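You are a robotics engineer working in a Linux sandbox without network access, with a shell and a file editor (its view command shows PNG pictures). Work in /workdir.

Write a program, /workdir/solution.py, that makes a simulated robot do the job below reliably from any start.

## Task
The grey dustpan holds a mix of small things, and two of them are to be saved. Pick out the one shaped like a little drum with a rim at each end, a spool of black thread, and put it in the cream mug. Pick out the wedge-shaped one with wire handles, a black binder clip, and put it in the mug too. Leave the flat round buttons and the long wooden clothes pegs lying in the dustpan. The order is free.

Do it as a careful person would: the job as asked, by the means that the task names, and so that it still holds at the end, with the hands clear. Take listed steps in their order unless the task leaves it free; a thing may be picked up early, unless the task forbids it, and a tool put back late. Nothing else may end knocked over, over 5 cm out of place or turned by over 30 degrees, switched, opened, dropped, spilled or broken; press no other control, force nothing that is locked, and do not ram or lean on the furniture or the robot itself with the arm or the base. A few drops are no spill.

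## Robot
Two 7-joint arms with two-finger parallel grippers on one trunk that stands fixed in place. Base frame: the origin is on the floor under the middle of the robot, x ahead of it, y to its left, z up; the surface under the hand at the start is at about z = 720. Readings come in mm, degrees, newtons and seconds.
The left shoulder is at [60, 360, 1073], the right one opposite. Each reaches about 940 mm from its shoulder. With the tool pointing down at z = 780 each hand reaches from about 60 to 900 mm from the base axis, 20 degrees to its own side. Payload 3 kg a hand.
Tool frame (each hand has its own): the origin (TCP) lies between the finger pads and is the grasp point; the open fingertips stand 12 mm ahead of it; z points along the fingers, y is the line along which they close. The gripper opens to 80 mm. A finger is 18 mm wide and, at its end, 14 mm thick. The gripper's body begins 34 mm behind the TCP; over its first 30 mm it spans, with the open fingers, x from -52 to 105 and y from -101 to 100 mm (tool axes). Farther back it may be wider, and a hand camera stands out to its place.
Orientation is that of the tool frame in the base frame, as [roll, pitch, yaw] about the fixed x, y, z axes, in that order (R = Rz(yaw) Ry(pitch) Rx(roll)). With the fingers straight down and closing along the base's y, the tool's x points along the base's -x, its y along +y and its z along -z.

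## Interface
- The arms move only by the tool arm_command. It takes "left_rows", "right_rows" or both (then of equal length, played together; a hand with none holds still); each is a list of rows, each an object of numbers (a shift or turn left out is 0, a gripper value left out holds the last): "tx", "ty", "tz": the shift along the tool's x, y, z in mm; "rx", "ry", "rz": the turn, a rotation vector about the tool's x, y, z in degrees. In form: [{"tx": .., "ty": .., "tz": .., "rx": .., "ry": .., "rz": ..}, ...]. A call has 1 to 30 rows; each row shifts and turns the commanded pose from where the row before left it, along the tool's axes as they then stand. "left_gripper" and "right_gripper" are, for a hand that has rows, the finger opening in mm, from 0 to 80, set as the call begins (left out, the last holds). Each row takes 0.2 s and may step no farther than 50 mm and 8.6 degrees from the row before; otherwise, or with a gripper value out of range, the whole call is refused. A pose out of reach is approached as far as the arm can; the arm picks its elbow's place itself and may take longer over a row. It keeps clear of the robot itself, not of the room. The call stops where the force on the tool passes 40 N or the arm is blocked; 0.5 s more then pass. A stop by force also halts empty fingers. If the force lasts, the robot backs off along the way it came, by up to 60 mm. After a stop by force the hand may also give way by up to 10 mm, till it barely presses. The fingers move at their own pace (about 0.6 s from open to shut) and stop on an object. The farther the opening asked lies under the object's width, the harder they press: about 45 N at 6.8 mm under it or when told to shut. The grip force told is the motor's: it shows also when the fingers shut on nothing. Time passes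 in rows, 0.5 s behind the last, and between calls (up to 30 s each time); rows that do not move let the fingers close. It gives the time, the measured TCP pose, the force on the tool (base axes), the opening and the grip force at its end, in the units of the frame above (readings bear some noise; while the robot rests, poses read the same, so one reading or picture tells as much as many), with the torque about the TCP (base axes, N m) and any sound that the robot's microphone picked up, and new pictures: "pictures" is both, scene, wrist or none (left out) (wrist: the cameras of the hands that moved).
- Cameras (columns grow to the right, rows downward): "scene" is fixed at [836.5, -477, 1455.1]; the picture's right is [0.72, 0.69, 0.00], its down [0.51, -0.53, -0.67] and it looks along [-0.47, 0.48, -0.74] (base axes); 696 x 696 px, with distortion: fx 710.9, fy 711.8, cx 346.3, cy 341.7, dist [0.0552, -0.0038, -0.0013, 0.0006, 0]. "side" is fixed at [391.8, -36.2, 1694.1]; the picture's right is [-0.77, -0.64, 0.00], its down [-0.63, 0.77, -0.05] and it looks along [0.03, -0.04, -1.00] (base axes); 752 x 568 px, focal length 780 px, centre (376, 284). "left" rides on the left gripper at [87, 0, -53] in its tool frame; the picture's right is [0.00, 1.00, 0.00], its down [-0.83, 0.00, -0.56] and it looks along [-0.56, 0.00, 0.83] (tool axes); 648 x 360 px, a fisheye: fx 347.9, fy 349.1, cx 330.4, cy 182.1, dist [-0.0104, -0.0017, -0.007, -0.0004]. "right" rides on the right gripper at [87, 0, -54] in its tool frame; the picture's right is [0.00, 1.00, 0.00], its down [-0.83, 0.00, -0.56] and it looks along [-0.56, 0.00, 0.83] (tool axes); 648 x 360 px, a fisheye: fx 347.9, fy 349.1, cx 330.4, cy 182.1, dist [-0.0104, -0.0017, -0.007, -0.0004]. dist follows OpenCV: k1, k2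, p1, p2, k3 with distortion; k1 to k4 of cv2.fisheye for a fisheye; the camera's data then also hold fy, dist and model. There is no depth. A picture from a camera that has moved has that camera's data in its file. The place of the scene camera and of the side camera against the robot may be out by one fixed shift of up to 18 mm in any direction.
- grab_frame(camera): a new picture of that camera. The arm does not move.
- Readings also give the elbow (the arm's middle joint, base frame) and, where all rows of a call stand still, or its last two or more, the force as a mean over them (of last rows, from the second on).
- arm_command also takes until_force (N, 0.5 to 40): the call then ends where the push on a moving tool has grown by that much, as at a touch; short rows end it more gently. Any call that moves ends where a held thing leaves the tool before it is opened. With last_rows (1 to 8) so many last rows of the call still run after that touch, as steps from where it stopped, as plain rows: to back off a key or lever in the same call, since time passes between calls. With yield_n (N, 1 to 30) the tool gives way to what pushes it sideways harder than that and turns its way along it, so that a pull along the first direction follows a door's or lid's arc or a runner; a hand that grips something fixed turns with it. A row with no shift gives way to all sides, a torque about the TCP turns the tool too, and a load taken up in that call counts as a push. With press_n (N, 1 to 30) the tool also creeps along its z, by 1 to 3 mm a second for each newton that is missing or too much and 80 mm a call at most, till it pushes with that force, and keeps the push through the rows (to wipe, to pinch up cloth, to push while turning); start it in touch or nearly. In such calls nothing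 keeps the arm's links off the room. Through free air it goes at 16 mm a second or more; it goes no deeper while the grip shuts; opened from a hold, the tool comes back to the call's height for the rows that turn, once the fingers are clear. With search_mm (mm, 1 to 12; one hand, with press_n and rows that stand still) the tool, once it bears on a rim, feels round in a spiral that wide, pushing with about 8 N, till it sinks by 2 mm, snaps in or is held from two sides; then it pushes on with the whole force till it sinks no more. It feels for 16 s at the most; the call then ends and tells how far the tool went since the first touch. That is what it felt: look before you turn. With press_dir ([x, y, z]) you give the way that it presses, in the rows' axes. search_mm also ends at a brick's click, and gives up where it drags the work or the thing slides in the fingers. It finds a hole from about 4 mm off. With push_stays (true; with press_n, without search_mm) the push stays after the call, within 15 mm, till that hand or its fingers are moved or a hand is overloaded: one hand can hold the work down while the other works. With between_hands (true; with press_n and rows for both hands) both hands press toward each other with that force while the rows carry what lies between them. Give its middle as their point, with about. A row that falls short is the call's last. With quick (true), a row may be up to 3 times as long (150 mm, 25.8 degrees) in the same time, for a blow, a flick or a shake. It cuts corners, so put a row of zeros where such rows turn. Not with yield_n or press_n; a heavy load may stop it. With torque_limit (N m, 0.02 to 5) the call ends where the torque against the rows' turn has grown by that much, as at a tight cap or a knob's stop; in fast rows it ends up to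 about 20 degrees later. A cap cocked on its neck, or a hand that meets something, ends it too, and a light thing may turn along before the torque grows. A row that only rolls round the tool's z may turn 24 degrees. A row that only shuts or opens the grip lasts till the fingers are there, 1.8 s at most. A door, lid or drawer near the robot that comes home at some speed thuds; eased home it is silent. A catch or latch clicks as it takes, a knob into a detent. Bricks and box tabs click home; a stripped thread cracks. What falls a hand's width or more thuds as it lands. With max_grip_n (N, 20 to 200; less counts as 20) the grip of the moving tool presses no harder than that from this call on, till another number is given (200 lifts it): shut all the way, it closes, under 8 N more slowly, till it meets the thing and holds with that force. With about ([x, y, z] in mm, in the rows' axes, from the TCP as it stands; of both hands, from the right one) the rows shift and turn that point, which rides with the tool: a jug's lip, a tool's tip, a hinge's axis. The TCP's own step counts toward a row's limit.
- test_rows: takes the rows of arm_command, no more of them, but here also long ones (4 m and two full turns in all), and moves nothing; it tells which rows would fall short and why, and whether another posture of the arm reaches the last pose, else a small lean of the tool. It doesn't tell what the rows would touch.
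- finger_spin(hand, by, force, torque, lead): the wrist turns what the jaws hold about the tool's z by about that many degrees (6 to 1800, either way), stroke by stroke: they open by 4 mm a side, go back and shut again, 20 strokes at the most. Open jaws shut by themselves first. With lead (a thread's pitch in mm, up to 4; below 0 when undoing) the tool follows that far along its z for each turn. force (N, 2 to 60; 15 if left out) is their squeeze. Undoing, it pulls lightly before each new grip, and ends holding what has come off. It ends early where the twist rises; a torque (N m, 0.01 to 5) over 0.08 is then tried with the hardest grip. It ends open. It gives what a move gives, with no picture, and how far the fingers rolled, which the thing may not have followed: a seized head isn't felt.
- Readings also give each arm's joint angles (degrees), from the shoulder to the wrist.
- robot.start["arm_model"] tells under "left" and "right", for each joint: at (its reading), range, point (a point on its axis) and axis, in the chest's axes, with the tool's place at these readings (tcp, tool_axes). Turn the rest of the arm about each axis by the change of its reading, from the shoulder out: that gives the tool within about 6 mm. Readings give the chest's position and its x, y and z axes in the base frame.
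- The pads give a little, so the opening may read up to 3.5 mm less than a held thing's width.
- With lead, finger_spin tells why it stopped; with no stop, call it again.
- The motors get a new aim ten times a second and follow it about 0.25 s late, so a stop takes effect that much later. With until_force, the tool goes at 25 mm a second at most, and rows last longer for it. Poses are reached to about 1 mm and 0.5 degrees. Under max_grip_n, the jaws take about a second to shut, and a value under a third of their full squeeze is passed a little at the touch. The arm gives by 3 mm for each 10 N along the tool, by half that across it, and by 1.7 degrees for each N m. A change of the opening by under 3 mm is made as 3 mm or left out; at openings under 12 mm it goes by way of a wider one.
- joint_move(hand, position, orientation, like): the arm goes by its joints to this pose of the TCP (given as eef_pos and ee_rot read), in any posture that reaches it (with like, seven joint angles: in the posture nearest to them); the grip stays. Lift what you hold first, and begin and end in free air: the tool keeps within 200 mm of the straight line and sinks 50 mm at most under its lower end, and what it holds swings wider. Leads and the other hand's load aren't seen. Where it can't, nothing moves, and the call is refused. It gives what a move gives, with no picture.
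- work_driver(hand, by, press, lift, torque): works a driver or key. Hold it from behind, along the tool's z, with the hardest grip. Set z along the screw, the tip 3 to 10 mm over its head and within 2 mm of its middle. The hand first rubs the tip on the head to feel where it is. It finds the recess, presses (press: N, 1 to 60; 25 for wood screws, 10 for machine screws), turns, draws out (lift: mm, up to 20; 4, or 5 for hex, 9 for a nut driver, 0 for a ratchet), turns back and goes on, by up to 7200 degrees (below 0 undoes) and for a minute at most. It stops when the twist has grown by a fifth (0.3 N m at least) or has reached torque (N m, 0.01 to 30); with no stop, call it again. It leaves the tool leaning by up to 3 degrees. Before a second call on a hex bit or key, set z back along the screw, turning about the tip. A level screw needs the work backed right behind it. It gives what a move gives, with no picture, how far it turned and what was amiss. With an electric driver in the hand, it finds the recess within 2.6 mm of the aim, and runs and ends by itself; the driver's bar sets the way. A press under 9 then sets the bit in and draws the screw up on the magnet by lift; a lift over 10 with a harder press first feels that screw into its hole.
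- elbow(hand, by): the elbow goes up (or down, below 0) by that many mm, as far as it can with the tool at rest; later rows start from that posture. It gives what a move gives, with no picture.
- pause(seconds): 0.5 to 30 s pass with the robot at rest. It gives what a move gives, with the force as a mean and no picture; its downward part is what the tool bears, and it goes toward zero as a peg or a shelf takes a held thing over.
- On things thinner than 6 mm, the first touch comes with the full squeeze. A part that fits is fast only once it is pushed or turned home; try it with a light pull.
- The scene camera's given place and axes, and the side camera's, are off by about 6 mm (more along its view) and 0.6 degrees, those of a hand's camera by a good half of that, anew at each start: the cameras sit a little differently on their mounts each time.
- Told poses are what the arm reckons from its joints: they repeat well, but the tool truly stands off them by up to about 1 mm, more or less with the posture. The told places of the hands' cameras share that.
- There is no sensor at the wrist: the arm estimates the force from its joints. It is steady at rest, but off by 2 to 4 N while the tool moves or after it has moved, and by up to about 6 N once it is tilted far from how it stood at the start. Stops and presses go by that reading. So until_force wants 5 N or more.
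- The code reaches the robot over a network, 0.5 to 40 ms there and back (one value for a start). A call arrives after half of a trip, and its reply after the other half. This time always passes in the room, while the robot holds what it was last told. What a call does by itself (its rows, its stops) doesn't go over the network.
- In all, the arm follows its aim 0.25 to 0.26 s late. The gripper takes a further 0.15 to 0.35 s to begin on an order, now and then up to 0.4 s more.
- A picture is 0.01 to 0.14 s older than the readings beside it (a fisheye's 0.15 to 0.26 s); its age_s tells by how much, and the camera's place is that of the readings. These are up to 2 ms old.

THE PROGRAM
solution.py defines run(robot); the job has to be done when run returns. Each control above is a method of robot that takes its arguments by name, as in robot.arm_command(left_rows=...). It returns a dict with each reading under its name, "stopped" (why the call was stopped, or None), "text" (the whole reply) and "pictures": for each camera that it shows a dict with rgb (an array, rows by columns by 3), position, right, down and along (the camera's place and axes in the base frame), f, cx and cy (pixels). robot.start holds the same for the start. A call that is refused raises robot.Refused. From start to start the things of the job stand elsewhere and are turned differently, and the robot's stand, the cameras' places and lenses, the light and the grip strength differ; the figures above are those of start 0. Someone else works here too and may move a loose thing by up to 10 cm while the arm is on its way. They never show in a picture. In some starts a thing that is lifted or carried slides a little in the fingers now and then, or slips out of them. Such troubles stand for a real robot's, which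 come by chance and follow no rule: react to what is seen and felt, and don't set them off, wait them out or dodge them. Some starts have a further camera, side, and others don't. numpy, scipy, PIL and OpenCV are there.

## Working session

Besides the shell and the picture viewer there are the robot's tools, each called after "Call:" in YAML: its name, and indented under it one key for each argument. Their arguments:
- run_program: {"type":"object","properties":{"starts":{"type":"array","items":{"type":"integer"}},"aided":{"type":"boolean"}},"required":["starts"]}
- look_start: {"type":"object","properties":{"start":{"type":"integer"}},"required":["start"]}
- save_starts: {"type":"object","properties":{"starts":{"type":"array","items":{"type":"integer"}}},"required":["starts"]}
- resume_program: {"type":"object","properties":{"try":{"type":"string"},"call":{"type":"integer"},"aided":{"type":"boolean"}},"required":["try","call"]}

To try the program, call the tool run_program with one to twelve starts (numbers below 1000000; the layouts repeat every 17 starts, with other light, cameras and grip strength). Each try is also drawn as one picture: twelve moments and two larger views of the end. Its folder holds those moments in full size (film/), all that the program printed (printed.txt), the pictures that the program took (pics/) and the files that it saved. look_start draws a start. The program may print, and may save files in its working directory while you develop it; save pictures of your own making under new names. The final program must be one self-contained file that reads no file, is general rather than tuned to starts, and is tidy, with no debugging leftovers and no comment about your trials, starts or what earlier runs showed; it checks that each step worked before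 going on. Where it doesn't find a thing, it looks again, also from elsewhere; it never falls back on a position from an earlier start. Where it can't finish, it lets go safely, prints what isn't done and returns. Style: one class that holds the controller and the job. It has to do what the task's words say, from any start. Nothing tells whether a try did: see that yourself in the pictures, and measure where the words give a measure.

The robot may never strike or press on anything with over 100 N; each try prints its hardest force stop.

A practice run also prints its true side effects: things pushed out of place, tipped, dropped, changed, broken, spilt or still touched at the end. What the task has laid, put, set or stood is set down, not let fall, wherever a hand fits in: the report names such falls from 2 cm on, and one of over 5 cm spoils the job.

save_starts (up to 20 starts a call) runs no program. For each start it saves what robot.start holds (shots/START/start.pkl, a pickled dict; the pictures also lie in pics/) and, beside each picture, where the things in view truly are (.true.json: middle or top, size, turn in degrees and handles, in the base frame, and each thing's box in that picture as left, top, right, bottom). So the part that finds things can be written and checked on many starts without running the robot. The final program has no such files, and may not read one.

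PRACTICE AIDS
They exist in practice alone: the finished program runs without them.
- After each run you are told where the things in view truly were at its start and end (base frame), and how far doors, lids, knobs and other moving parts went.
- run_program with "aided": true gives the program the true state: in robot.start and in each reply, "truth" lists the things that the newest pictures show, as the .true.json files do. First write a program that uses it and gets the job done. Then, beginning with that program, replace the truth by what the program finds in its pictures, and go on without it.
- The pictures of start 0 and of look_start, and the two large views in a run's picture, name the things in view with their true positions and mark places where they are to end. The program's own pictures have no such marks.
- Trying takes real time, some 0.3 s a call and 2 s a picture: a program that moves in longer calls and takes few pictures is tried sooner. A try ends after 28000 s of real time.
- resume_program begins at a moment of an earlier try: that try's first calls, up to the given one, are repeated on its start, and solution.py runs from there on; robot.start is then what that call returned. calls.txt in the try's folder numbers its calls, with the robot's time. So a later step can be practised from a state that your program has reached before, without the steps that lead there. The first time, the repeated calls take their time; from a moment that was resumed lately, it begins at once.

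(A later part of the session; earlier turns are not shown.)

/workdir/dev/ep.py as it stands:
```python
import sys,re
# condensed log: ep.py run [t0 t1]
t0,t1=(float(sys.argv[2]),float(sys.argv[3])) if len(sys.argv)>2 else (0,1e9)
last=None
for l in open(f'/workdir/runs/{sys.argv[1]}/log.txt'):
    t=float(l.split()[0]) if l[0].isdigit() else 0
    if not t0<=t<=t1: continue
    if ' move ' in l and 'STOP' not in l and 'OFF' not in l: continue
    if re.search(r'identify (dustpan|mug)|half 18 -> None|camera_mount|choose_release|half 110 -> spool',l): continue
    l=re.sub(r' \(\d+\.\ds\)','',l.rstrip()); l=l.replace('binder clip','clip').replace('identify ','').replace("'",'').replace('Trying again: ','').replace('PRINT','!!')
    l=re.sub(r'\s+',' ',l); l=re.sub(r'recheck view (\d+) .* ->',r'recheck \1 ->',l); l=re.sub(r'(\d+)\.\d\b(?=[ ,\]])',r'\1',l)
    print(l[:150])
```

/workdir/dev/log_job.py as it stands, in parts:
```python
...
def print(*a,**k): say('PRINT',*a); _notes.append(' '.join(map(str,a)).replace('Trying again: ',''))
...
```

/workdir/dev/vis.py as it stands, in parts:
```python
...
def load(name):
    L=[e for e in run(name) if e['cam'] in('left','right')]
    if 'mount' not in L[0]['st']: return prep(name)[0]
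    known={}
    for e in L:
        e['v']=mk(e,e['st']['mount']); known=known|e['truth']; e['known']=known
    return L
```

```bash
cd /workdir/dev; cat > trk.py <<'E'
import sys,pickle,numpy as np
# track truth positions of everything over the pictures of a run: print changes > thr
L=pickle.load(open(f'/workdir/runs/{sys.argv[1]}/log.pkl','rb')); thr=float(sys.argv[2]) if len(sys.argv)>2 else 8
pat=sys.argv[3] if len(sys.argv)>3 else ''
last={}
for i,(tag,hand,p,st,tr) in enumerate(L):
    for t in tr or []:
        n=t['name']; c=np.array(t['centre'],float)
        if pat and not any(x in n for x in pat.split(',')): continue
        if n not in last or np.linalg.norm(c-last[n][0])>thr or abs((t['yaw']-last[n][1]+90)%180-90)>15:
            print(i,'%.0f'%st['time'],tag,n,np.round(c),t['yaw'],t.get('tilt')); last[n]=(c,t['yaw'])
E
python3 trk.py 015_start4 5 dustpan; python3 trk.py 015_start9 8 peg,dustpan; python3 trk.py 015_start2 8 peg,dustpan
```

```text
0 5 overview dustpan [608. 150. 752.] -180.0 0
14 139 overview dustpan [608. 162. 752.] -180.0 0
32 317 overview dustpan [589. 177. 752.] 178.0 0
38 374 overview dustpan [569. 192. 752.] 175.0 0
44 431 overview dustpan [553. 201. 752.] 172.0 0
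0 5 overview dustpan [658. 100. 752.] 180.0 0
0 5 overview clothes peg [580. 181. 729.] 90.0 0
0 5 overview clothes peg [660.  20. 728.] 90.0 0
1 9 overview clothes peg [580. 181. 729.] 90.0 0
1 9 overview clothes peg [660.  20. 728.] 90.0 0
2 30 overview clothes peg [580. 181. 729.] 90.0 0
3 34 overview clothes peg [660.  20. 728.] 90.0 0
3 34 overview clothes peg [580. 181. 729.] 90.0 0
4 40 close_views clothes peg [660.  20. 728.] 90.0 0
5 43 close_views clothes peg [580. 181. 729.] 90.0 0
5 43 close_views clothes peg [660.  20. 728.] 90.0 0
6 46 close_views clothes peg [580. 181. 729.] 90.0 0
6 46 close_views clothes peg [660.  20. 728.] 90.0 0
7 56 approach clothes peg [580. 181. 729.] 90.0 0
7 56 approach clothes peg [660.  20. 728.] 90.0 0
10 81 overview clothes peg [580. 181. 729.] 90.0 0
11 85 overview clothes peg [660.  20. 728.] 90.0 0
11 85 overview clothes peg [580. 181. 729.] 90.0 0
12 98 close_views clothes peg [660.  20. 728.] 90.0 0
12 98 close_views clothes peg [580. 181. 729.] 90.0 0
13 102 close_views clothes peg [660.  20. 728.] 90.0 0
13 102 close_views clothes peg [580. 181. 729.] 90.0 0
14 105 close_views clothes peg [660.  20. 728.] 90.0 0
14 105 close_views clothes peg [580. 181. 729.] 90.0 0
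15 118 approach clothes peg [660.  20. 728.] 90.0 0
15 118 approach clothes peg [580. 181. 729.] 90.0 0
16 141 overview clothes peg [660.  20. 728.] 90.0 0
16 141 overview clothes peg [580. 181. 729.] 90.0 0
17 144 overview clothes peg [660.  20. 728.] 90.0 0
18 158 overview clothes peg [580. 181. 729.] 90.0 0
18 158 overview clothes peg [660.  20. 728.] 90.0 0
19 162 overview clothes peg [580. 181. 729.] 90.0 0
19 162 overview clothes peg [660.  20. 728.] 90.0 0
20 179 overview clothes peg [580. 181. 729.] 90.0 0
21 182 overview clothes peg [660.  20. 728.] 90.0 0
21 182 overview clothes peg [580. 181. 729.] 90.0 0
22 200 overview clothes peg [660.  20. 728.] 90.0 0
23 204 overview clothes peg [580. 181. 729.] 90.0 0
23 204 overview clothes peg [660.  20. 728.] 90.0 0
24 217 overview clothes peg [580. 181. 729.] 90.0 0
25 220 overview clothes peg [660.  20. 728.] 90.0 0
28 252 overview clothes peg [580. 181. 729.] 90.0 0
29 256 overview clothes peg [660.  20. 728.] 90.0 0
30 271 overview clothes peg [580. 181. 729.] 90.0 0
30 271 overview clothes peg [660.  20. 728.] 90.0 0
31 275 overview clothes peg [580. 181. 729.] 90.0 0
34 303 overview clothes peg [660.  20. 728.] 90.0 0
35 306 overview clothes peg [580. 181. 729.] 90.0 0
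47 409 overview clothes peg [660.  20. 728.] 90.0 0
47 409 overview clothes peg [580. 181. 729.] 90.0 0
48 412 overview clothes peg [660.  20. 728.] 90.0 0
48 412 overview clothes peg [580. 181. 729.] 90.0 0
49 431 close_views clothes peg [660.  20. 728.] 90.0 0
50 434 close_views clothes peg [580. 181. 729.] 90.0 0
50 434 close_views clothes peg [660.  20. 728.] 90.0 0
51 438 close_views clothes peg [580. 181. 729.] 90.0 0
51 438 close_views clothes peg [660.  20. 728.] 90.0 0
52 446 overview clothes peg [580. 181. 729.] 90.0 0
52 446 overview clothes peg [660.  20. 728.] 90.0 0
53 450 overview clothes peg [580. 181. 729.] 90.0 0
53 450 overview clothes peg [660.  20. 728.] 90.0 0
54 467 overview clothes peg [580. 181. 729.] 90.0 0
55 470 overview clothes peg [660.  20. 728.] 90.0 0
55 470 overview clothes peg [580. 181. 729.] 90.0 0
56 489 overview clothes peg [660.  20. 728.] 90.0 0
56 489 overview clothes peg [580. 181. 729.] 90.0 0
57 492 overview clothes peg [660.  20. 728.] 90.0 0
58 509 overview clothes peg [580. 181. 729.] 90.0 0
59 512 overview clothes peg [660.  20. 728.] 90.0 0
60 528 overview clothes peg [580. 181. 729.] 90.0 0
60 528 overview clothes peg [660.  20. 728.] 90.0 0
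61 531 overview clothes peg [580. 181. 729.] 90.0 0
61 531 overview clothes peg [660.  20. 728.] 90.0 0
64 564 overview clothes peg [580. 181. 729.] 90.0 0
64 564 overview clothes peg [660.  20. 728.] 90.0 0
65 568 overview clothes peg [580. 181. 729.] 90.0 0
66 581 overview clothes peg [660.  20. 728.] 90.0 0
67 584 overview clothes peg [580. 181. 729.] 90.0 0
83 726 overview clothes peg [660.  20. 728.] 90.0 0
84 730 overview clothes peg [580. 181. 729.] 90.0 0
84 730 overview clothes peg [660.  20. 728.] 90.0 0
85 744 overview clothes peg [580. 181. 729.] 90.0 0
85 744 overview clothes peg [660.  20. 728.] 90.0 0
86 748 overview clothes peg [580. 181. 729.] 90.0 0
86 748 overview clothes peg [660.  20. 728.] 90.0 0
87 762 overview clothes peg [580. 181. 729.] 90.0 0
87 762 overview clothes peg [660.  20. 728.] 90.0 0
88 765 overview clothes peg [580. 181. 729.] 90.0 0
88 765 overview clothes peg [660.  20. 728.] 90.0 0
89 780 overview clothes peg [580. 181. 729.] 90.0 0
90 784 overview clothes peg [660.  20. 728.] 90.0 0
90 784 overview clothes peg [580. 181. 729.] 90.0 0
91 798 close_views clothes peg [660.  20. 728.] 90.0 0
91 798 close_views clothes peg [580. 181. 729.] 90.0 0
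92 801 close_views clothes peg [660.  20. 728.] 90.0 0
92 801 close_views clothes peg [580. 181. 729.] 90.0 0
93 805 close_views clothes peg [660.  20. 728.] 90.0 0
93 805 close_views clothes peg [580. 181. 729.] 90.0 0
94 821 approach clothes peg [660.  20. 728.] 90.0 0
94 821 approach clothes peg [580. 181. 729.] 90.0 0
95 848 overview clothes peg [660.  20. 728.] 90.0 0
96 851 overview clothes peg [580. 181. 729.] 90.0 0
96 851 overview clothes peg [660.  20. 728.] 90.0 0
97 870 close_views clothes peg [580. 181. 729.] 90.0 0
97 870 close_views clothes peg [660.  20. 728.] 90.0 0
98 873 close_views clothes peg [580. 181. 729.] 90.0 0
98 873 close_views clothes peg [660.  20. 728.] 90.0 0
99 876 close_views clothes peg [580. 181. 729.] 90.0 0
99 876 close_views clothes peg [660.  20. 728.] 90.0 0
100 890 approach clothes peg [580. 181. 729.] 90.0 0
100 890 approach clothes peg [660.  20. 728.] 90.0 0
101 901 overview clothes peg [580. 181. 729.] 90.0 0
102 904 overview clothes peg [660.  20. 728.] 90.0 0
103 921 overview clothes peg [580. 181. 729.] 90.0 0
103 921 overview clothes peg [660.  20. 728.] 90.0 0
104 925 overview clothes peg [580. 181. 729.] 90.0 0
104 925 overview clothes peg [660.  20. 728.] 90.0 0
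105 943 close_views clothes peg [580. 181. 729.] 90.0 0
105 943 close_views clothes peg [660.  20. 728.] 90.0 0
106 946 close_views clothes peg [580. 181. 729.] 90.0 0
106 946 close_views clothes peg [660.  20. 728.] 90.0 0
107 950 close_views clothes peg [580. 181. 729.] 90.0 0
107 950 close_views clothes peg [660.  20. 728.] 90.0 0
108 962 approach clothes peg [580. 181. 729.] 90.0 0
108 962 approach clothes peg [660.  20. 728.] 90.0 0
112 989 close_views clothes peg [580. 181. 729.] 90.0 0
113 993 close_views clothes peg [660.  20. 728.] 90.0 0
113 993 close_views clothes peg [580. 181. 729.] 90.0 0
114 996 close_views clothes peg [660.  20. 728.] 90.0 0
114 996 close_views clothes peg [580. 181. 729.] 90.0 0
115 1004 approach clothes peg [660.  20. 728.] 90.0 0
115 1004 approach clothes peg [580. 181. 729.] 90.0 0
116 1029 overview clothes peg [660.  20. 728.] 90.0 1
116 1029 overview clothes peg [580. 181. 729.] 90.0 0
117 1032 overview clothes peg [660.  20. 728.] 90.0 1
117 1032 overview clothes peg [580. 181. 729.] 90.0 0
118 1043 close_views clothes peg [660.  20. 728.] 90.0 1
118 1043 close_views clothes peg [580. 181. 729.] 90.0 0
119 1046 close_views clothes peg [660.  20. 728.] 90.0 1
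119 1046 close_views clothes peg [580. 181. 729.] 90.0 0
120 1049 close_views clothes peg [660.  20. 728.] 90.0 1
120 1049 close_views clothes peg [580. 181. 729.] 90.0 0
121 1057 approach clothes peg [660.  20. 728.] 90.0 1
121 1057 approach clothes peg [580. 181. 729.] 90.0 0
122 1080 overview clothes peg [599.  43. 729.] 90.0 1
122 1080 overview clothes peg [580. 181. 729.] 90.0 0
123 1084 overview clothes peg [599.  43. 729.] 90.0 1
123 1084 overview clothes peg [580. 181. 729.] 90.0 0
124 1094 close_views clothes peg [599.  43. 729.] 90.0 1
124 1094 close_views clothes peg [580. 181. 729.] 90.0 0
125 1098 close_views clothes peg [599.  43. 729.] 90.0 1
125 1098 close_views clothes peg [580. 181. 729.] 90.0 0
126 1101 close_views clothes peg [599.  43. 729.] 90.0 1
126 1101 close_views clothes peg [580. 181. 729.] 90.0 0
127 1112 approach clothes peg [599.  43. 729.] 90.0 1
127 1112 approach clothes peg [580. 181. 729.] 90.0 0
128 1137 overview clothes peg [600.  43. 729.] 91.0 0
128 1137 overview clothes peg [580. 181. 729.] 90.0 0
129 1141 overview clothes peg [600.  43. 729.] 91.0 0
130 1152 close_views clothes peg [580. 181. 729.] 90.0 0
130 1152 close_views clothes peg [600.  43. 729.] 91.0 0
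131 1155 close_views clothes peg [580. 181. 729.] 90.0 0
131 1155 close_views clothes peg [600.  43. 729.] 91.0 0
132 1158 close_views clothes peg [580. 181. 729.] 90.0 0
132 1158 close_views clothes peg [600.  43. 729.] 91.0 0
133 1167 approach clothes peg [580. 181. 729.] 90.0 0
133 1167 approach clothes peg [600.  43. 729.] 91.0 0
134 1185 overview clothes peg [580. 181. 729.] 90.0 0
135 1188 overview clothes peg [600.  43. 729.] 91.0 0
135 1188 overview clothes peg [580. 181. 729.] 90.0 0
136 1193 close_views clothes peg [600.  43. 729.] 91.0 0
136 1193 close_views clothes peg [580. 181. 729.] 90.0 0
137 1196 close_views clothes peg [600.  43. 729.] 91.0 0
137 1196 close_views clothes peg [580. 181. 729.] 90.0 0
138 1199 close_views clothes peg [600.  43. 729.] 91.0 0
138 1199 close_views clothes peg [580. 181. 729.] 90.0 0
139 1211 approach clothes peg [600.  43. 729.] 91.0 0
139 1211 approach clothes peg [580. 181. 729.] 90.0 0
140 1230 overview clothes peg [600.  43. 729.] 91.0 0
140 1230 overview clothes peg [580. 181. 729.] 90.0 0
141 1233 overview clothes peg [600.  43. 729.] 91.0 0
141 1233 overview clothes peg [580. 181. 729.] 90.0 0
142 1238 close_views clothes peg [600.  43. 729.] 91.0 0
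142 1238 close_views clothes peg [580. 181. 729.] 90.0 0
143 1241 close_views clothes peg [600.  43. 729.] 91.0 0
143 1241 close_views clothes peg [580. 181. 729.] 90.0 0
144 1244 close_views clothes peg [600.  43. 729.] 91.0 0
144 1244 close_views clothes peg [580. 181. 729.] 90.0 0
145 1254 approach clothes peg [600.  43. 729.] 91.0 0
145 1254 approach clothes peg [580. 181. 729.] 90.0 0
146 1265 deliver clothes peg [600.  43. 729.] 91.0 0
0 5 overview dustpan [608. 100. 752.] 180.0 0
0 5 overview clothes peg [530. 181. 729.] 90.0 0
0 5 overview clothes peg [610.  20. 728.] 90.0 0
1 8 overview clothes peg [530. 181. 729.] 90.0 0
1 8 overview clothes peg [610.  20. 728.] 90.0 0
2 30 overview clothes peg [530. 181. 729.] 90.0 0
3 33 overview clothes peg [610.  20. 728.] 90.0 0
3 33 overview clothes peg [530. 181. 729.] 90.0 0
4 39 close_views clothes peg [610.  20. 728.] 90.0 0
5 42 close_views clothes peg [530. 181. 729.] 90.0 0
5 42 close_views clothes peg [610.  20. 728.] 90.0 0
6 46 close_views clothes peg [530. 181. 729.] 90.0 0
6 46 close_views clothes peg [610.  20. 728.] 90.0 0
7 55 approach clothes peg [530. 181. 729.] 90.0 0
7 55 approach clothes peg [610.  20. 728.] 90.0 0
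8 79 overview clothes peg [530. 181. 729.] 90.0 0
9 82 overview clothes peg [610.  19. 728.] 90.0 0
9 82 overview clothes peg [530. 181. 729.] 90.0 0
10 100 close_views clothes peg [610.  19. 728.] 90.0 0
10 100 close_views clothes peg [530. 181. 729.] 90.0 0
11 103 close_views clothes peg [610.  19. 728.] 90.0 0
11 103 close_views clothes peg [530. 181. 729.] 90.0 0
12 106 close_views clothes peg [610.  19. 728.] 90.0 0
12 106 close_views clothes peg [530. 181. 729.] 90.0 0
13 117 approach clothes peg [610.  19. 728.] 90.0 0
13 117 approach clothes peg [530. 181. 729.] 90.0 0
14 136 overview clothes peg [598.  34. 728.] 92.0 0
14 136 overview dustpan [593. 115. 752.] -178.0 0
14 136 overview clothes peg [511. 192. 729.] 92.0 0
15 139 overview clothes peg [598.  34. 728.] 92.0 0
15 139 overview clothes peg [511. 192. 729.] 92.0 0
16 157 close_views clothes peg [598.  34. 728.] 92.0 0
16 157 close_views clothes peg [511. 192. 729.] 92.0 0
17 161 close_views clothes peg [598.  34. 728.] 92.0 0
17 161 close_views clothes peg [511. 192. 729.] 92.0 0
18 164 close_views clothes peg [598.  34. 728.] 92.0 0
18 164 close_views clothes peg [511. 192. 729.] 92.0 0
19 173 approach clothes peg [598.  34. 728.] 92.0 0
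19 173 approach clothes peg [511. 192. 729.] 92.0 0
20 193 in_mug clothes peg [598.  34. 728.] 92.0 0
20 193 in_mug clothes peg [511. 192. 729.] 92.0 0
21 196 in_mug clothes peg [598.  34. 728.] 92.0 0
21 196 in_mug clothes peg [511. 192. 729.] 92.0 0
22 202 overview clothes peg [598.  34. 728.] 92.0 0
22 202 overview clothes peg [511. 192. 729.] 92.0 0
23 205 overview clothes peg [598.  34. 728.] 92.0 0
23 205 overview clothes peg [511. 192. 729.] 92.0 0
24 219 close_views clothes peg [598.  34. 728.] 92.0 0
24 219 close_views clothes peg [511. 192. 729.] 92.0 0
25 222 close_views clothes peg [598.  34. 728.] 92.0 0
25 222 close_views clothes peg [511. 192. 729.] 92.0 0
26 226 close_views clothes peg [598.  34. 728.] 92.0 0
26 226 close_views clothes peg [511. 192. 729.] 92.0 0
27 238 approach clothes peg [598.  34. 728.] 92.0 0
27 238 approach clothes peg [511. 192. 729.] 92.0 0
28 264 overview clothes peg [598.  34. 728.] 92.0 0
29 268 overview clothes peg [511. 192. 729.] 92.0 0
29 268 overview clothes peg [598.  34. 728.] 92.0 0
30 281 close_views clothes peg [511. 192. 729.] 92.0 0
30 281 close_views clothes peg [598.  34. 728.] 92.0 0
31 285 close_views clothes peg [511. 192. 729.] 92.0 0
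31 285 close_views clothes peg [598.  34. 728.] 92.0 0
32 288 close_views clothes peg [511. 192. 729.] 92.0 0
32 288 close_views clothes peg [598.  34. 728.] 92.0 0
33 300 approach clothes peg [511. 192. 729.] 92.0 0
33 300 approach clothes peg [598.  34. 728.] 92.0 0
34 312 overview clothes peg [497. 190. 729.] 95.0 0
34 312 overview dustpan [581. 116. 752.] -175.0 0
34 312 overview clothes peg [590.  35. 728.] 94.0 0
35 315 overview clothes peg [497. 190. 729.] 95.0 0
35 315 overview clothes peg [590.  35. 728.] 94.0 0
36 333 close_views clothes peg [497. 190. 729.] 95.0 0
36 333 close_views clothes peg [590.  35. 728.] 94.0 0
37 337 close_views clothes peg [497. 190. 729.] 95.0 0
37 337 close_views clothes peg [590.  35. 728.] 94.0 0
38 340 close_views clothes peg [497. 190. 729.] 95.0 0
38 340 close_views clothes peg [590.  35. 728.] 94.0 0
39 351 approach clothes peg [497. 190. 729.] 95.0 0
39 351 approach clothes peg [590.  35. 728.] 94.0 0
40 368 overview clothes peg [497. 190. 729.] 95.0 0
40 368 overview clothes peg [589.  35. 728.] 95.0 0
41 371 overview clothes peg [497. 190. 729.] 95.0 0
41 371 overview clothes peg [589.  35. 728.] 95.0 0
42 390 close_views clothes peg [497. 190. 729.] 95.0 0
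42 390 close_views clothes peg [589.  35. 728.] 95.0 0
43 394 close_views clothes peg [497. 190. 729.] 95.0 0
< truncated lines 283-294 >
...s clothes peg [497. 190. 729.] 95.0 0
51 470 approach clothes peg [589.  35. 728.] 95.0 0
51 470 approach clothes peg [497. 190. 729.] 95.0 0
52 494 overview clothes peg [589.  34. 728.] 94.0 0
52 494 overview clothes peg [496. 189. 729.] 95.0 0
53 497 overview clothes peg [589.  34. 728.] 94.0 0
54 516 close_views clothes peg [496. 189. 729.] 95.0 0
55 519 close_views clothes peg [589.  34. 728.] 94.0 0
55 519 close_views clothes peg [496. 189. 729.] 95.0 0
56 522 close_views clothes peg [589.  34. 728.] 94.0 0
56 522 close_views clothes peg [496. 189. 729.] 95.0 0
57 535 approach clothes peg [589.  34. 728.] 94.0 0
57 535 approach clothes peg [496. 189. 729.] 95.0 0
58 552 overview dustpan [572. 104. 752.] -176.0 0
58 552 overview clothes peg [579.  24. 728.] 94.0 0
58 552 overview clothes peg [489. 180. 729.] 94.0 0
59 555 overview clothes peg [579.  24. 728.] 94.0 0
60 574 close_views clothes peg [489. 180. 729.] 94.0 0
61 577 close_views clothes peg [579.  24. 728.] 94.0 0
61 577 close_views clothes peg [489. 180. 729.] 94.0 0
62 580 close_views clothes peg [579.  24. 728.] 94.0 0
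62 580 close_views clothes peg [489. 180. 729.] 94.0 0
63 591 approach clothes peg [579.  24. 728.] 94.0 0
63 591 approach clothes peg [489. 180. 729.] 94.0 0
64 606 overview clothes peg [579.  28. 728.] 94.0 0
64 606 overview clothes peg [489. 184. 729.] 94.0 0
65 610 overview clothes peg [579.  28. 728.] 94.0 0
65 610 overview clothes peg [489. 184. 729.] 94.0 0
66 628 close_views clothes peg [579.  28. 728.] 94.0 0
66 628 close_views clothes peg [489. 184. 729.] 94.0 0
67 632 close_views clothes peg [579.  28. 728.] 94.0 0
67 632 close_views clothes peg [489. 184. 729.] 94.0 0
68 635 close_views clothes peg [579.  28. 728.] 94.0 0
68 635 close_views clothes peg [489. 184. 729.] 94.0 0
69 644 approach clothes peg [579.  28. 728.] 94.0 0
69 644 approach clothes peg [489. 184. 729.] 94.0 0
70 661 overview clothes peg [574.  17. 728.] 93.0 0
70 661 overview clothes peg [484. 174. 729.] 94.0 0
71 664 overview clothes peg [574.  17. 728.] 93.0 0
72 683 close_views clothes peg [484. 174. 729.] 94.0 0
73 687 close_views clothes peg [574.  17. 728.] 93.0 0
73 687 close_views clothes peg [484. 174. 729.] 94.0 0
74 690 close_views clothes peg [574.  17. 728.] 93.0 0
74 690 close_views clothes peg [484. 174. 729.] 94.0 0
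75 702 approach clothes peg [574.  17. 728.] 93.0 0
75 702 approach clothes peg [484. 174. 729.] 94.0 0
76 717 overview clothes peg [573.  25. 728.] 93.0 0
76 717 overview clothes peg [483. 182. 729.] 94.0 0
77 720 overview clothes peg [573.  25. 728.] 93.0 0
77 720 overview clothes peg [483. 182. 729.] 94.0 0
78 740 close_views clothes peg [573.  25. 728.] 93.0 0
79 744 close_views clothes peg [483. 182. 729.] 94.0 0
79 744 close_views clothes peg [573.  25. 728.] 93.0 0
80 747 close_views clothes peg [483. 182. 729.] 94.0 0
80 747 close_views clothes peg [573.  25. 728.] 93.0 0
81 756 overview clothes peg [483. 182. 729.] 94.0 0
82 759 overview clothes peg [573.  25. 728.] 93.0 0
83 773 overview clothes peg [483. 182. 729.] 94.0 0
83 773 overview clothes peg [573.  25. 728.] 93.0 0
84 776 overview clothes peg [483. 182. 729.] 94.0 0
84 776 overview clothes peg [573.  25. 728.] 93.0 0
85 794 overview clothes peg [483. 182. 729.] 94.0 0
86 798 overview clothes peg [573.  25. 728.] 93.0 0
86 798 overview clothes peg [483. 182. 729.] 94.0 0
87 812 overview clothes peg [573.  25. 728.] 93.0 0
87 812 overview clothes peg [483. 182. 729.] 94.0 0
88 816 overview clothes peg [573.  25. 728.] 93.0 0
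88 816 overview clothes peg [483. 182. 729.] 94.0 0
89 831 overview clothes peg [573.  25. 728.] 93.0 0
89 831 overview clothes peg [483. 182. 729.] 94.0 0
90 834 overview clothes peg [573.  25. 728.] 93.0 0
90 834 overview clothes peg [483. 182. 729.] 94.0 0
91 847 overview clothes peg [573.  25. 728.] 93.0 0
92 851 overview clothes peg [483. 182. 729.] 94.0 0
93 866 overview clothes peg [573.  25. 728.] 93.0 0
93 866 overview clothes peg [483. 182. 729.] 94.0 0
94 869 overview clothes peg [573.  25. 728.] 93.0 0
94 869 overview clothes peg [483. 182. 729.] 94.0 0
120 1048 in_mug clothes peg [573.  25. 728.] 93.0 0
120 1048 in_mug clothes peg [483. 182. 729.] 94.0 0
121 1052 in_mug clothes peg [573.  25. 728.] 93.0 0
121 1052 in_mug clothes peg [483. 182. 729.] 94.0 0
122 1054 close_views clothes peg [573.  25. 728.] 93.0 0
122 1054 close_views clothes peg [483. 182. 729.] 94.0 0
123 1057 close_views clothes peg [573.  25. 728.] 93.0 0
123 1057 close_views clothes peg [483. 182. 729.] 94.0 0
124 1061 close_views clothes peg [573.  25. 728.] 93.0 0
124 1061 close_views clothes peg [483. 182. 729.] 94.0 0
125 1069 approach clothes peg [573.  25. 728.] 93.0 0
125 1069 approach clothes peg [483. 182. 729.] 94.0 0
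126 1088 overview clothes peg [573.  25. 728.] 93.0 0
127 1092 overview clothes peg [483. 182. 729.] 94.0 0
127 1092 overview clothes peg [573.  25. 728.] 93.0 0
128 1103 close_views clothes peg [483. 182. 729.] 94.0 0
129 1107 close_views clothes peg [573.  25. 728.] 93.0 0
129 1107 close_views clothes peg [483. 182. 729.] 94.0 0
130 1110 close_views clothes peg [573.  25. 728.] 93.0 0
130 1110 close_views clothes peg [483. 182. 729.] 94.0 0
131 1118 approach clothes peg [573.  25. 728.] 93.0 0
131 1118 approach clothes peg [483. 182. 729.] 94.0 0
132 1142 overview clothes peg [603.  30. 728.] 88.0 0
132 1142 overview clothes peg [483. 182. 729.] 94.0 0
133 1145 overview clothes peg [603.  30. 728.] 88.0 0
133 1145 overview clothes peg [483. 182. 729.] 94.0 0
134 1156 close_views clothes peg [603.  30. 728.] 88.0 0
134 1156 close_views clothes peg [483. 182. 729.] 94.0 0
135 1160 close_views clothes peg [603.  30. 728.] 88.0 0
135 1160 close_views clothes peg [483. 182. 729.] 94.0 0
136 1163 close_views clothes peg [603.  30. 728.] 88.0 0
136 1163 close_views clothes peg [483. 182. 729.] 94.0 0
137 1173 approach clothes peg [603.  30. 728.] 88.0 0
137 1173 approach clothes peg [483. 182. 729.] 94.0 0
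138 1192 overview clothes peg [603.  30. 728.] 88.0 0
139 1196 overview clothes peg [483. 182. 729.] 94.0 0
139 1196 overview clothes peg [603.  30. 728.] 88.0 0
140 1203 overview clothes peg [483. 182. 729.] 94.0 0
141 1206 overview clothes peg [603.  30. 728.] 88.0 0
142 1213 overview clothes peg [483. 182. 729.] 94.0 0
142 1213 overview clothes peg [603.  30. 728.] 88.0 0
143 1216 overview clothes peg [483. 182. 729.] 94.0 0
143 1216 overview clothes peg [603.  30. 728.] 88.0 0
144 1228 close_views clothes peg [483. 182. 729.] 94.0 0
144 1228 close_views clothes peg [603.  30. 728.] 88.0 0
145 1231 close_views clothes peg [483. 182. 729.] 94.0 0
145 1231 close_views clothes peg [603.  30. 728.] 88.0 0
146 1235 close_views clothes peg [483. 182. 729.] 94.0 0
146 1235 close_views clothes peg [603.  30. 728.] 88.0 0
147 1244 overview clothes peg [483. 182. 729.] 94.0 0
147 1244 overview clothes peg [603.  30. 728.] 88.0 0
148 1248 overview clothes peg [483. 182. 729.] 94.0 0
149 1252 close_views clothes peg [603.  30. 728.] 88.0 0
150 1256 close_views clothes peg [483. 182. 729.] 94.0 0
150 1256 close_views clothes peg [603.  30. 728.] 88.0 0
151 1259 close_views clothes peg [483. 182. 729.] 94.0 0
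151 1259 close_views clothes peg [603.  30. 728.] 88.0 0
152 1269 overview clothes peg [483. 182. 729.] 94.0 0
152 1269 overview clothes peg [603.  30. 728.] 88.0 0
153 1273 overview clothes peg [483. 182. 729.] 94.0 0
154 1277 close_views clothes peg [603.  30. 728.] 88.0 0
155 1281 close_views clothes peg [483. 182. 729.] 94.0 0
155 1281 close_views clothes peg [603.  30. 728.] 88.0 0
156 1284 close_views clothes peg [483. 182. 729.] 94.0 0
156 1284 close_views clothes peg [603.  30. 728.] 88.0 0
157 1294 overview clothes peg [483. 182. 729.] 94.0 0
157 1294 overview clothes peg [603.  30. 728.] 88.0 0
158 1298 overview clothes peg [483. 182. 729.] 94.0 0
159 1302 close_views clothes peg [603.  30. 728.] 88.0 0
160 1305 close_views clothes peg [483. 182. 729.] 94.0 0
160 1305 close_views clothes peg [603.  30. 728.] 88.0 0
161 1309 close_views clothes peg [483. 182. 729.] 94.0 0
161 1309 close_views clothes peg [603.  30. 728.] 88.0 0
162 1318 approach clothes peg [483. 182. 729.] 94.0 0
162 1318 approach clothes peg [603.  30. 728.] 88.0 0
163 1330 overview clothes peg [483. 182. 729.] 94.0 0
163 1330 overview clothes peg [603.  30. 728.] 88.0 0
164 1333 overview clothes peg [483. 182. 729.] 94.0 0
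165 1338 close_views clothes peg [603.  30. 728.] 88.0 0
166 1341 close_views clothes peg [483. 182. 729.] 94.0 0
166 1341 close_views clothes peg [603.  30. 728.] 88.0 0
167 1345 close_views clothes peg [483. 182. 729.] 94.0 0
167 1345 close_views clothes peg [603.  30. 728.] 88.0 0
168 1355 overview clothes peg [483. 182. 729.] 94.0 0
168 1355 overview clothes peg [603.  30. 728.] 88.0 0
169 1358 overview clothes peg [483. 182. 729.] 94.0 0
170 1364 overview clothes peg [603.  30. 728.] 88.0 0
170 1364 overview clothes peg [483. 182. 729.] 94.0 0
171 1367 overview clothes peg [603.  30. 728.] 88.0 0
171 1367 overview clothes peg [483. 182. 729.] 94.0 0
172 1376 overview clothes peg [603.  30. 728.] 88.0 0
173 1379 overview clothes peg [483. 182. 729.] 94.0 0
173 1379 overview clothes peg [603.  30. 728.] 88.0 0
174 1389 overview clothes peg [483. 182. 729.] 94.0 0
175 1392 overview clothes peg [603.  30. 728.] 88.0 0
175 1392 overview clothes peg [483. 182. 729.] 94.0 0
176 1403 overview clothes peg [603.  30. 728.] 88.0 0
176 1403 overview clothes peg [483. 182. 729.] 94.0 0
177 1407 overview clothes peg [603.  30. 728.] 88.0 0
178 1416 overview clothes peg [483. 182. 729.] 94.0 0
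184 1448 overview clothes peg [603.  30. 728.] 88.0 0
185 1452 overview clothes peg [483. 182. 729.] 94.0 0
186 1461 overview clothes peg [603.  30. 728.] 88.0 0
186 1461 overview clothes peg [483. 182. 729.] 94.0 0
187 1464 overview clothes peg [603.  30. 728.] 88.0 0
187 1464 overview clothes peg [483. 182. 729.] 94.0 0
188 1474 overview clothes peg [603.  30. 728.] 88.0 0
188 1474 overview clothes peg [483. 182. 729.] 94.0 0
189 1477 overview clothes peg [603.  30. 728.] 88.0 0
189 1477 overview clothes peg [483. 182. 729.] 94.0 0
192 1498 overview clothes peg [603.  30. 728.] 88.0 0
194 1511 overview clothes peg [483. 182. 729.] 94.0 0
200 1538 in_mug clothes peg [603.  30. 728.] 88.0 0
200 1538 in_mug clothes peg [483. 182. 729.] 94.0 0
201 1541 in_mug clothes peg [603.  30. 728.] 88.0 0
201 1541 in_mug clothes peg [483. 182. 729.] 94.0 0
202 1549 overview clothes peg [603.  30. 728.] 88.0 0
203 1552 overview clothes peg [483. 182. 729.] 94.0 0
203 1552 overview clothes peg [603.  30. 728.] 88.0 0
204 1571 close_views clothes peg [483. 182. 729.] 94.0 0
205 1574 close_views clothes peg [603.  30. 728.] 88.0 0
205 1574 close_views clothes peg [483. 182. 729.] 94.0 0
206 1578 close_views clothes peg [603.  30. 728.] 88.0 0
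206 1578 close_views clothes peg [483. 182. 729.] 94.0 0
207 1589 approach clothes peg [603.  30. 728.] 88.0 0
207 1589 approach clothes peg [483. 182. 729.] 94.0 0
208 1614 overview clothes peg [603.  30. 728.] 88.0 0
209 1618 overview clothes peg [483. 182. 729.] 94.0 0
209 1618 overview clothes peg [603.  30. 728.] 88.0 0
210 1636 close_views clothes peg [483. 182. 729.] 94.0 0
211 1639 close_views clothes peg [603.  30. 728.] 88.0 0
211 1639 close_views clothes peg [483. 182. 729.] 94.0 0
212 1642 close_views clothes peg [603.  30. 728.] 88.0 0
212 1642 close_views clothes peg [483. 182. 729.] 94.0 0
213 1655 approach clothes peg [603.  30. 728.] 88.0 0
213 1655 approach clothes peg [483. 182. 729.] 94.0 0
214 1668 deliver clothes peg [603.  30. 728.] 88.0 0
214 1668 deliver clothes peg [483. 182. 729.] 94.0 0
215 1671 deliver clothes peg [603.  30. 728.] 88.0 0
215 1671 deliver clothes peg [483. 182. 729.] 94.0 0
216 1677 in_mug clothes peg [603.  30. 728.] 88.0 0
216 1677 in_mug clothes peg [483. 182. 729.] 94.0 0
217 1683 overview clothes peg [603.  30. 728.] 88.0 0
218 1687 overview clothes peg [483. 182. 729.] 94.0 0
218 1687 overview clothes peg [603.  30. 728.] 88.0 0
219 1699 close_views clothes peg [483. 182. 729.] 94.0 0
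219 1699 close_views clothes peg [603.  30. 728.] 88.0 0
220 1702 close_views clothes peg [483. 182. 729.] 94.0 0
220 1702 close_views clothes peg [603.  30. 728.] 88.0 0
221 1705 close_views clothes peg [483. 182. 729.] 94.0 0
221 1705 close_views clothes peg [603.  30. 728.] 88.0 0
222 1716 approach clothes peg [483. 182. 729.] 94.0 0
222 1716 approach clothes peg [603.  30. 728.] 88.0 0
223 1742 overview clothes peg [483. 182. 729.] 94.0 0
223 1742 overview clothes peg [603.  30. 728.] 88.0 0
224 1746 overview clothes peg [483. 182. 729.] 94.0 0
224 1746 overview clothes peg [603.  30. 728.] 88.0 0
225 1753 overview clothes peg [483. 182. 729.] 94.0 0
225 1753 overview clothes peg [603.  30. 728.] 88.0 0
226 1756 overview clothes peg [483. 182. 729.] 94.0 0
226 1756 overview clothes peg [603.  30. 728.] 88.0 0
227 1766 overview clothes peg [483. 182. 729.] 94.0 0
228 1769 overview clothes peg [603.  30. 728.] 88.0 0
228 1769 overview clothes peg [483. 182. 729.] 94.0 0
229 1778 overview clothes peg [603.  30. 728.] 88.0 0
229 1778 overview clothes peg [483. 182. 729.] 94.0 0
230 1781 overview clothes peg [603.  30. 728.] 88.0 0
231 1790 overview clothes peg [483. 182. 729.] 94.0 0
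232 1794 overview clothes peg [603.  30. 728.] 88.0 0
232 1794 overview clothes peg [483. 182. 729.] 94.0 0
233 1802 close_views clothes peg [603.  30. 728.] 88.0 0
233 1802 close_views clothes peg [483. 182. 729.] 94.0 0
234 1805 close_views clothes peg [603.  30. 728.] 88.0 0
234 1805 close_views clothes peg [483. 182. 729.] 94.0 0
235 1808 close_views clothes peg [603.  30. 728.] 88.0 0
235 1808 close_views clothes peg [483. 182. 729.] 94.0 0
238 1824 close_views clothes peg [603.  30. 728.] 88.0 0
239 1827 close_views clothes peg [483. 182. 729.] 94.0 0
239 1827 close_views clothes peg [603.  30. 728.] 88.0 0
240 1830 close_views clothes peg [483. 182. 729.] 94.0 0
240 1830 close_views clothes peg [603.  30. 728.] 88.0 0
241 1837 overview clothes peg [483. 182. 729.] 94.0 0
243 1848 overview clothes peg [603.  30. 728.] 88.0 0
244 1851 overview clothes peg [483. 182. 729.] 94.0 0
247 1870 overview clothes peg [603.  30. 728.] 88.0 0
247 1870 overview clothes peg [483. 182. 729.] 94.0 0
248 1873 overview clothes peg [603.  30. 728.] 88.0 0
248 1873 overview clothes peg [483. 182. 729.] 94.0 0
249 1882 overview clothes peg [603.  30. 728.] 88.0 0
249 1882 overview clothes peg [483. 182. 729.] 94.0 0
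250 1886 overview clothes peg [603.  30. 728.] 88.0 0
250 1886 overview clothes peg [483. 182. 729.] 94.0 0
251 1894 overview clothes peg [603.  30. 728.] 88.0 0
253 1906 overview clothes peg [483. 182. 729.] 94.0 0
261 1943 in_mug clothes peg [603.  30. 728.] 88.0 0
261 1943 in_mug clothes peg [483. 182. 729.] 94.0 0
262 1947 in_mug clothes peg [603.  30. 728.] 88.0 0
262 1947 in_mug clothes peg [483. 182. 729.] 94.0 0
```

```bash
cd /workdir/dev; cat > trk.py <<'E'
import sys,pickle,numpy as np
# print when something (by truth) shows at a new place: trk.py run thr names
L=pickle.load(open(f'/workdir/runs/{sys.argv[1]}/log.pkl','rb')); thr=float(sys.argv[2]) if len(sys.argv)>2 else 8
pat=sys.argv[3] if len(sys.argv)>3 else ''
seen={}; k=0
for i,(tag,hand,p,st,tr) in enumerate(L):
    for t in tr or []:
        n=t['name']; c=np.array(t['centre'],float)
        if pat and not any(x in n for x in pat.split(',')): continue
        if all(np.linalg.norm(c-q)>thr for q in seen.get(n,[])) and k<25:
            print(i,'%.0f'%st['time'],tag,n,np.round(c),t['yaw'],t.get('tilt')); seen.setdefault(n,[]).append(c); k+=1
E
echo 9; python3 ep.py 015_start9 1000 1290 | grep -E "TRUTH|GRASP|DRAG|DROP|!!|STOP|SLIP|grip" | cut -c1-150; echo 2;  python3 ep.py 015_start2 1050 1750 | grep -E "TRUTH|GRASP|DRAG|DROP|!!|SLIP" | cut -c1-150; echo 7; python3 ep.py 015_start7 | grep -E "TRUTH spool|DROP spool|DRAG|way|STOP" | cut -c1-150 | head -20; python3 trk.py 015_start7 8 spool,dustpan
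```

```text
9
1009 grip 0 16 32.1
1016 DROP spool 1 corner [653. 4. 815.] 0
1019 grip 50 49 0.0
1049 TRUTH spool [670, 4, 741] yaw 76 tilt 102
1049 DRAG {hand: right, tcp: [672, 3, 758], yaw: -2, pitch: 0, width: 0, opening: 0, shift: [-64, 27, 0], cost: 30.6}
1060 right move [674 3 753] None 0 err 8 0 gap 0 F [-0, -1, 1] STOP
1101 TRUTH spool [609, 29, 741] yaw 83 tilt 102
1101 GRASP {hand: right, tcp: [610, 28, 742], yaw: 87, pitch: 12, width: 43, opening: 57, cost: 9.1}
1117 grip 0 45 31.9
1125 DROP spool 2 pan [646. 113. 815.] 0
1127 grip 50 49 0.0
1158 TRUTH spool [647, 131, 738] yaw 6 tilt 90
1158 GRASP {hand: right, tcp: [656, 131, 743], yaw: 5, pitch: 24, width: 43, opening: 57, cost: 20.3}
1172 grip 0 43 31.4
1179 DROP spool 3 table [653. -93. 885.] 0
1181 grip 50 50 0.0
1199 TRUTH spool [646, -98, 734] yaw 43 tilt 90
1199 GRASP {hand: right, tcp: [645, -98, 734], yaw: 132, pitch: 0, width: 24, opening: 38, cost: 0.9}
1216 grip 0 15 32.2
1224 DROP spool 4 table [ 581. -103. 885.] 0
1226 grip 50 49 0.1
1244 TRUTH spool [580, -105, 734] yaw -39 tilt 90
1244 GRASP {hand: right, tcp: [579, -105, 734], yaw: 50, pitch: 0, width: 24, opening: 38, cost: 0.2}
1260 grip 0 15 31.9
1271 grip 29 28 0.1
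1279 !! The spool and the clip are in the mug.
2
1060 TRUTH spool [501, 61, 745] yaw 94 tilt 0
1060 GRASP {hand: right, tcp: [501, 60, 756], yaw: 45, pitch: 0, width: 28, opening: 42, cost: 0.2}
1078 DROP spool 1 wall [564. 190. 815.] 0
1110 TRUTH spool [576, 131, 737] yaw -93 tilt 90
1110 GRASP {hand: right, tcp: [576, 130, 739], yaw: -1, pitch: 12, width: 24, opening: 38, cost: 4.0}
1130 DROP spool 2 wall [573. 20. 815.] 0
1163 TRUTH spool [523, 19, 738] yaw -93 tilt 90
1163 GRASP {hand: right, tcp: [523, 27, 738], yaw: 86, pitch: 0, width: 43, opening: 57, cost: 9.3}
1183 DROP spool 3 wall [528. 204. 815.] 0
1234 TRUTH spool [342, -9, 734] yaw 72 tilt 90
1234 GRASP {hand: right, tcp: [345, -1, 740], yaw: 70, pitch: -36, width: 43, opening: 57, cost: 21.7}
1240 !! something is in the way to the spool.
1259 TRUTH spool [342, -9, 734] yaw 72 tilt 90
1259 GRASP {hand: right, tcp: [345, -1, 740], yaw: 70, pitch: -36, width: 43, opening: 57, cost: 29.7}
1264 !! something is in the way to the spool.
1284 TRUTH spool [342, -9, 734] yaw 72 tilt 90
1284 GRASP {hand: right, tcp: [345, -1, 740], yaw: 70, pitch: -36, width: 43, opening: 57, cost: 37.7}
1289 !! something is in the way to the spool.
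1309 TRUTH spool [342, -9, 734] yaw 72 tilt 90
1309 DRAG {hand: right, tcp: [342, -10, 757], yaw: 71, pitch: -24, width: 0, opening: 0, shift: [15, 13, 0], cost: 44.4}
1344 TRUTH spool [354, -3, 734] yaw 72 tilt 90
1344 GRASP {hand: right, tcp: [357, 5, 737], yaw: 71, pitch: -36, width: 43, opening: 57, cost: 13.2}
1350 !! something is in the way to the spool.
1577 TRUTH clip [537, 53, 726] yaw -27 tilt 166
1577 GRASP {hand: right, tcp: [543, 66, 738], yaw: 63, pitch: 0, width: 32, opening: 46, cost: 0.2}
1602 DROP clip 5 pan [524. 92. 795.] 0
1642 TRUTH clip [538, 73, 726] yaw 39 tilt 165
1642 GRASP {hand: right, tcp: [527, 84, 739], yaw: 129, pitch: -12, width: 32, opening: 46, cost: 2.4}
1705 TRUTH spool [354, -3, 734] yaw 72 tilt 90
1705 GRASP {hand: right, tcp: [357, 4, 737], yaw: 71, pitch: -36, width: 43, opening: 57, cost: 13.2}
1730 DROP spool 4 lip [434. 15. 815.] 0
7
202 DRAG {hand: right, tcp: [673, 71, 752], yaw: 1, pitch: 0, width: 0, opening: 0, shift: [-50, -1, 0], cost: 47.5}
216 right move [674 71 747] None 0 err 14 0 gap 0 F [-1, 0, 1] STOP
376 DRAG {hand: right, tcp: [506, 63, 752], yaw: 76, pitch: 0, width: 0, opening: 0, shift: [14, 32, 0], cost: 27.3}
479 DRAG {hand: right, tcp: [506, 63, 752], yaw: 76, pitch: 0, width: 0, opening: 0, shift: [14, 32, 0], cost: 27.3}
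494 right move [506 63 747] None 0 err 4 0 gap 0 F [-0, -1, 2] STOP
496 right move [512 80 751] None 0 err 1 0 gap 3 F [-2, -0, 0] STOP
830 TRUTH spool [591, 112, 745] yaw 90 tilt 0
833 !! something is in the way to the spool.
862 TRUTH spool [591, 112, 745] yaw 90 tilt 0
883 DROP spool 1 wall [579. 227. 815.] 0
0 5 overview thread spool [590. 110. 745.] 90.0 0
0 5 overview dustpan [658. 150. 752.] -180.0 0
110 895 overview thread spool [-147.  870.   14.] 27.0 90
```

```bash
cd /workdir; awk '$1>=1230 && $1<=1241' runs/015_start2/log.txt | grep -E "move|GRASP" | cut -c1-170; echo; awk '$1>=825 && $1<=835' runs/015_start7/log.txt | grep -E "move|GRASP|choose" | cut -c1-170; echo;  awk '$1>=490 && $1<=500' runs/015_start7/log.txt | grep -E "move|GRASP|choose" | cut -c1-170; grep -n STOP runs/015_start7/log.txt | cut -c1-140; python3 dev/trk.py 015_start2 25 spool,mug
```

```text
1231.2 right move [340.5 -10.5 885. ] 51 0.0 err 0.7 0.1 gap 80.1 F [-0.3, -0.1, 1.4]  
1234.6 right move [340.5 -10.5 885. ] -29 0.0 err 0.7 0.1 gap 80.1 F [-1.0, -1.9, -1.2]  
1234.6 GRASP {'hand': 'right', 'tcp': [345.1, -1.5, 740.0], 'yaw': 70.9, 'pitch': -36, 'width': 43, 'opening': 57, 'cost': 21.7}
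1239.1 right move [345.1  -1.5 885. ] 71 -36 err 2.9 7.9 gap 56.9 F [-0.4, 2.3, -0.4]  OFF
1240.0 right move [345.1  -1.5 785. ] 71 -36 err 94.7 7.9 gap 56.9 F [-0.7, 2.0, 0.4]  OFF

827.3 right move [ 586.  -177.   898.4] 105 -33 err 0.6 0.2 gap 80.0 F [-1.4, -1.1, 0.2]  
829.3 right move [591.7 111.5 885. ] 122 0.0 err 63.2 7.5 gap 80.0 F [-3.1, 0.0, -0.3]  OFF
830.1 right move [591.7 111.5 885. ] 42 0.0 err 64.0 75.6 gap 80.0 F [-2.8, 0.1, -0.3]  OFF
830.8 right move [591.7 111.5 885. ] -38 0.0 err 64.0 153.9 gap 80.0 F [-2.5, 0.4, -0.2]  OFF
830.8   choose_plan {'hand': 'right', 'tcp': [592.4, 111.8, 756.5], 'yaw': 75.0, 'pitch': 0, 'width': 28, 'opening': 42, 'cost': 0.2} (0.0s)
830.8   choose_plan {'hand': 'left', 'tcp': [592.4, 111.8, 756.5], 'yaw': -60.0, 'pitch': 0, 'width': 28, 'opening': 42, 'cost': 0.2} (0.0s)
830.8 GRASP {'hand': 'right', 'tcp': [592.4, 111.8, 756.5], 'yaw': 75.0, 'pitch': 0, 'width': 28, 'opening': 42, 'cost': 0.2}
832.4 right move [592.4 111.8 885. ] 75 0 err 64.4 40.5 gap 42.1 F [-2.4, 0.5, -0.7]  OFF
833.2 right move [592.4 111.8 801.5] 75 0 err 107.2 39.9 gap 42.1 F [-2.1, 1.2, 0.0]  OFF

490.9 right move [506.4  63.7 797.5] 76 0 err 1.4 0.4 gap 0.0 F [-0.7, -0.8, 0.6]  
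494.4 right move [506.4  63.7 747.5] None 0.0 err 4.6 0.0 gap 0.0 F [-0.7, -1.1, 2.7] STOP 
496.1 right move [512.6  80.7 751.9] None 0.0 err 1.2 0.0 gap 3.0 F [-2.0, -0.2, 0.2] STOP 
497.2 right move [519.7  96.7 752.5] None 0.0 err 9.8 0.0 gap 0.0 F [-3.7, -2.2, 4.1]  OFF
499.7 right move [515.8  87.8 885. ] None 0.0 err 2.3 0.0 gap 0.0 F [-1.0, -0.1, -1.0]  
100:216.4 right move [674.9  71.7 747.5] None 0.0 err 14.5 0.0 gap 0.0 F [-1.7, 0.0, 1.8] STOP 
203:494.4 right move [506.4  63.7 747.5] None 0.0 err 4.6 0.0 gap 0.0 F [-0.7, -1.1, 2.7] STOP 
204:496.1 right move [512.6  80.7 751.9] None 0.0 err 1.2 0.0 gap 3.0 F [-2.0, -0.2, 0.2] STOP 
0 5 overview thread spool [540.  60. 745.] 90.0 0
0 5 overview mug [ 542. -227.  767.] 65.0 0
34 312 overview thread spool [517.  70. 745.] 95.0 0
126 1088 overview thread spool [576. 131. 737.] -93.0 90
132 1142 overview thread spool [523.  19. 738.] -93.0 90
138 1192 overview thread spool [342.  -9. 734.] 72.0 90
223 1742 overview thread spool [516. 380.  14.] 146.0 90
```

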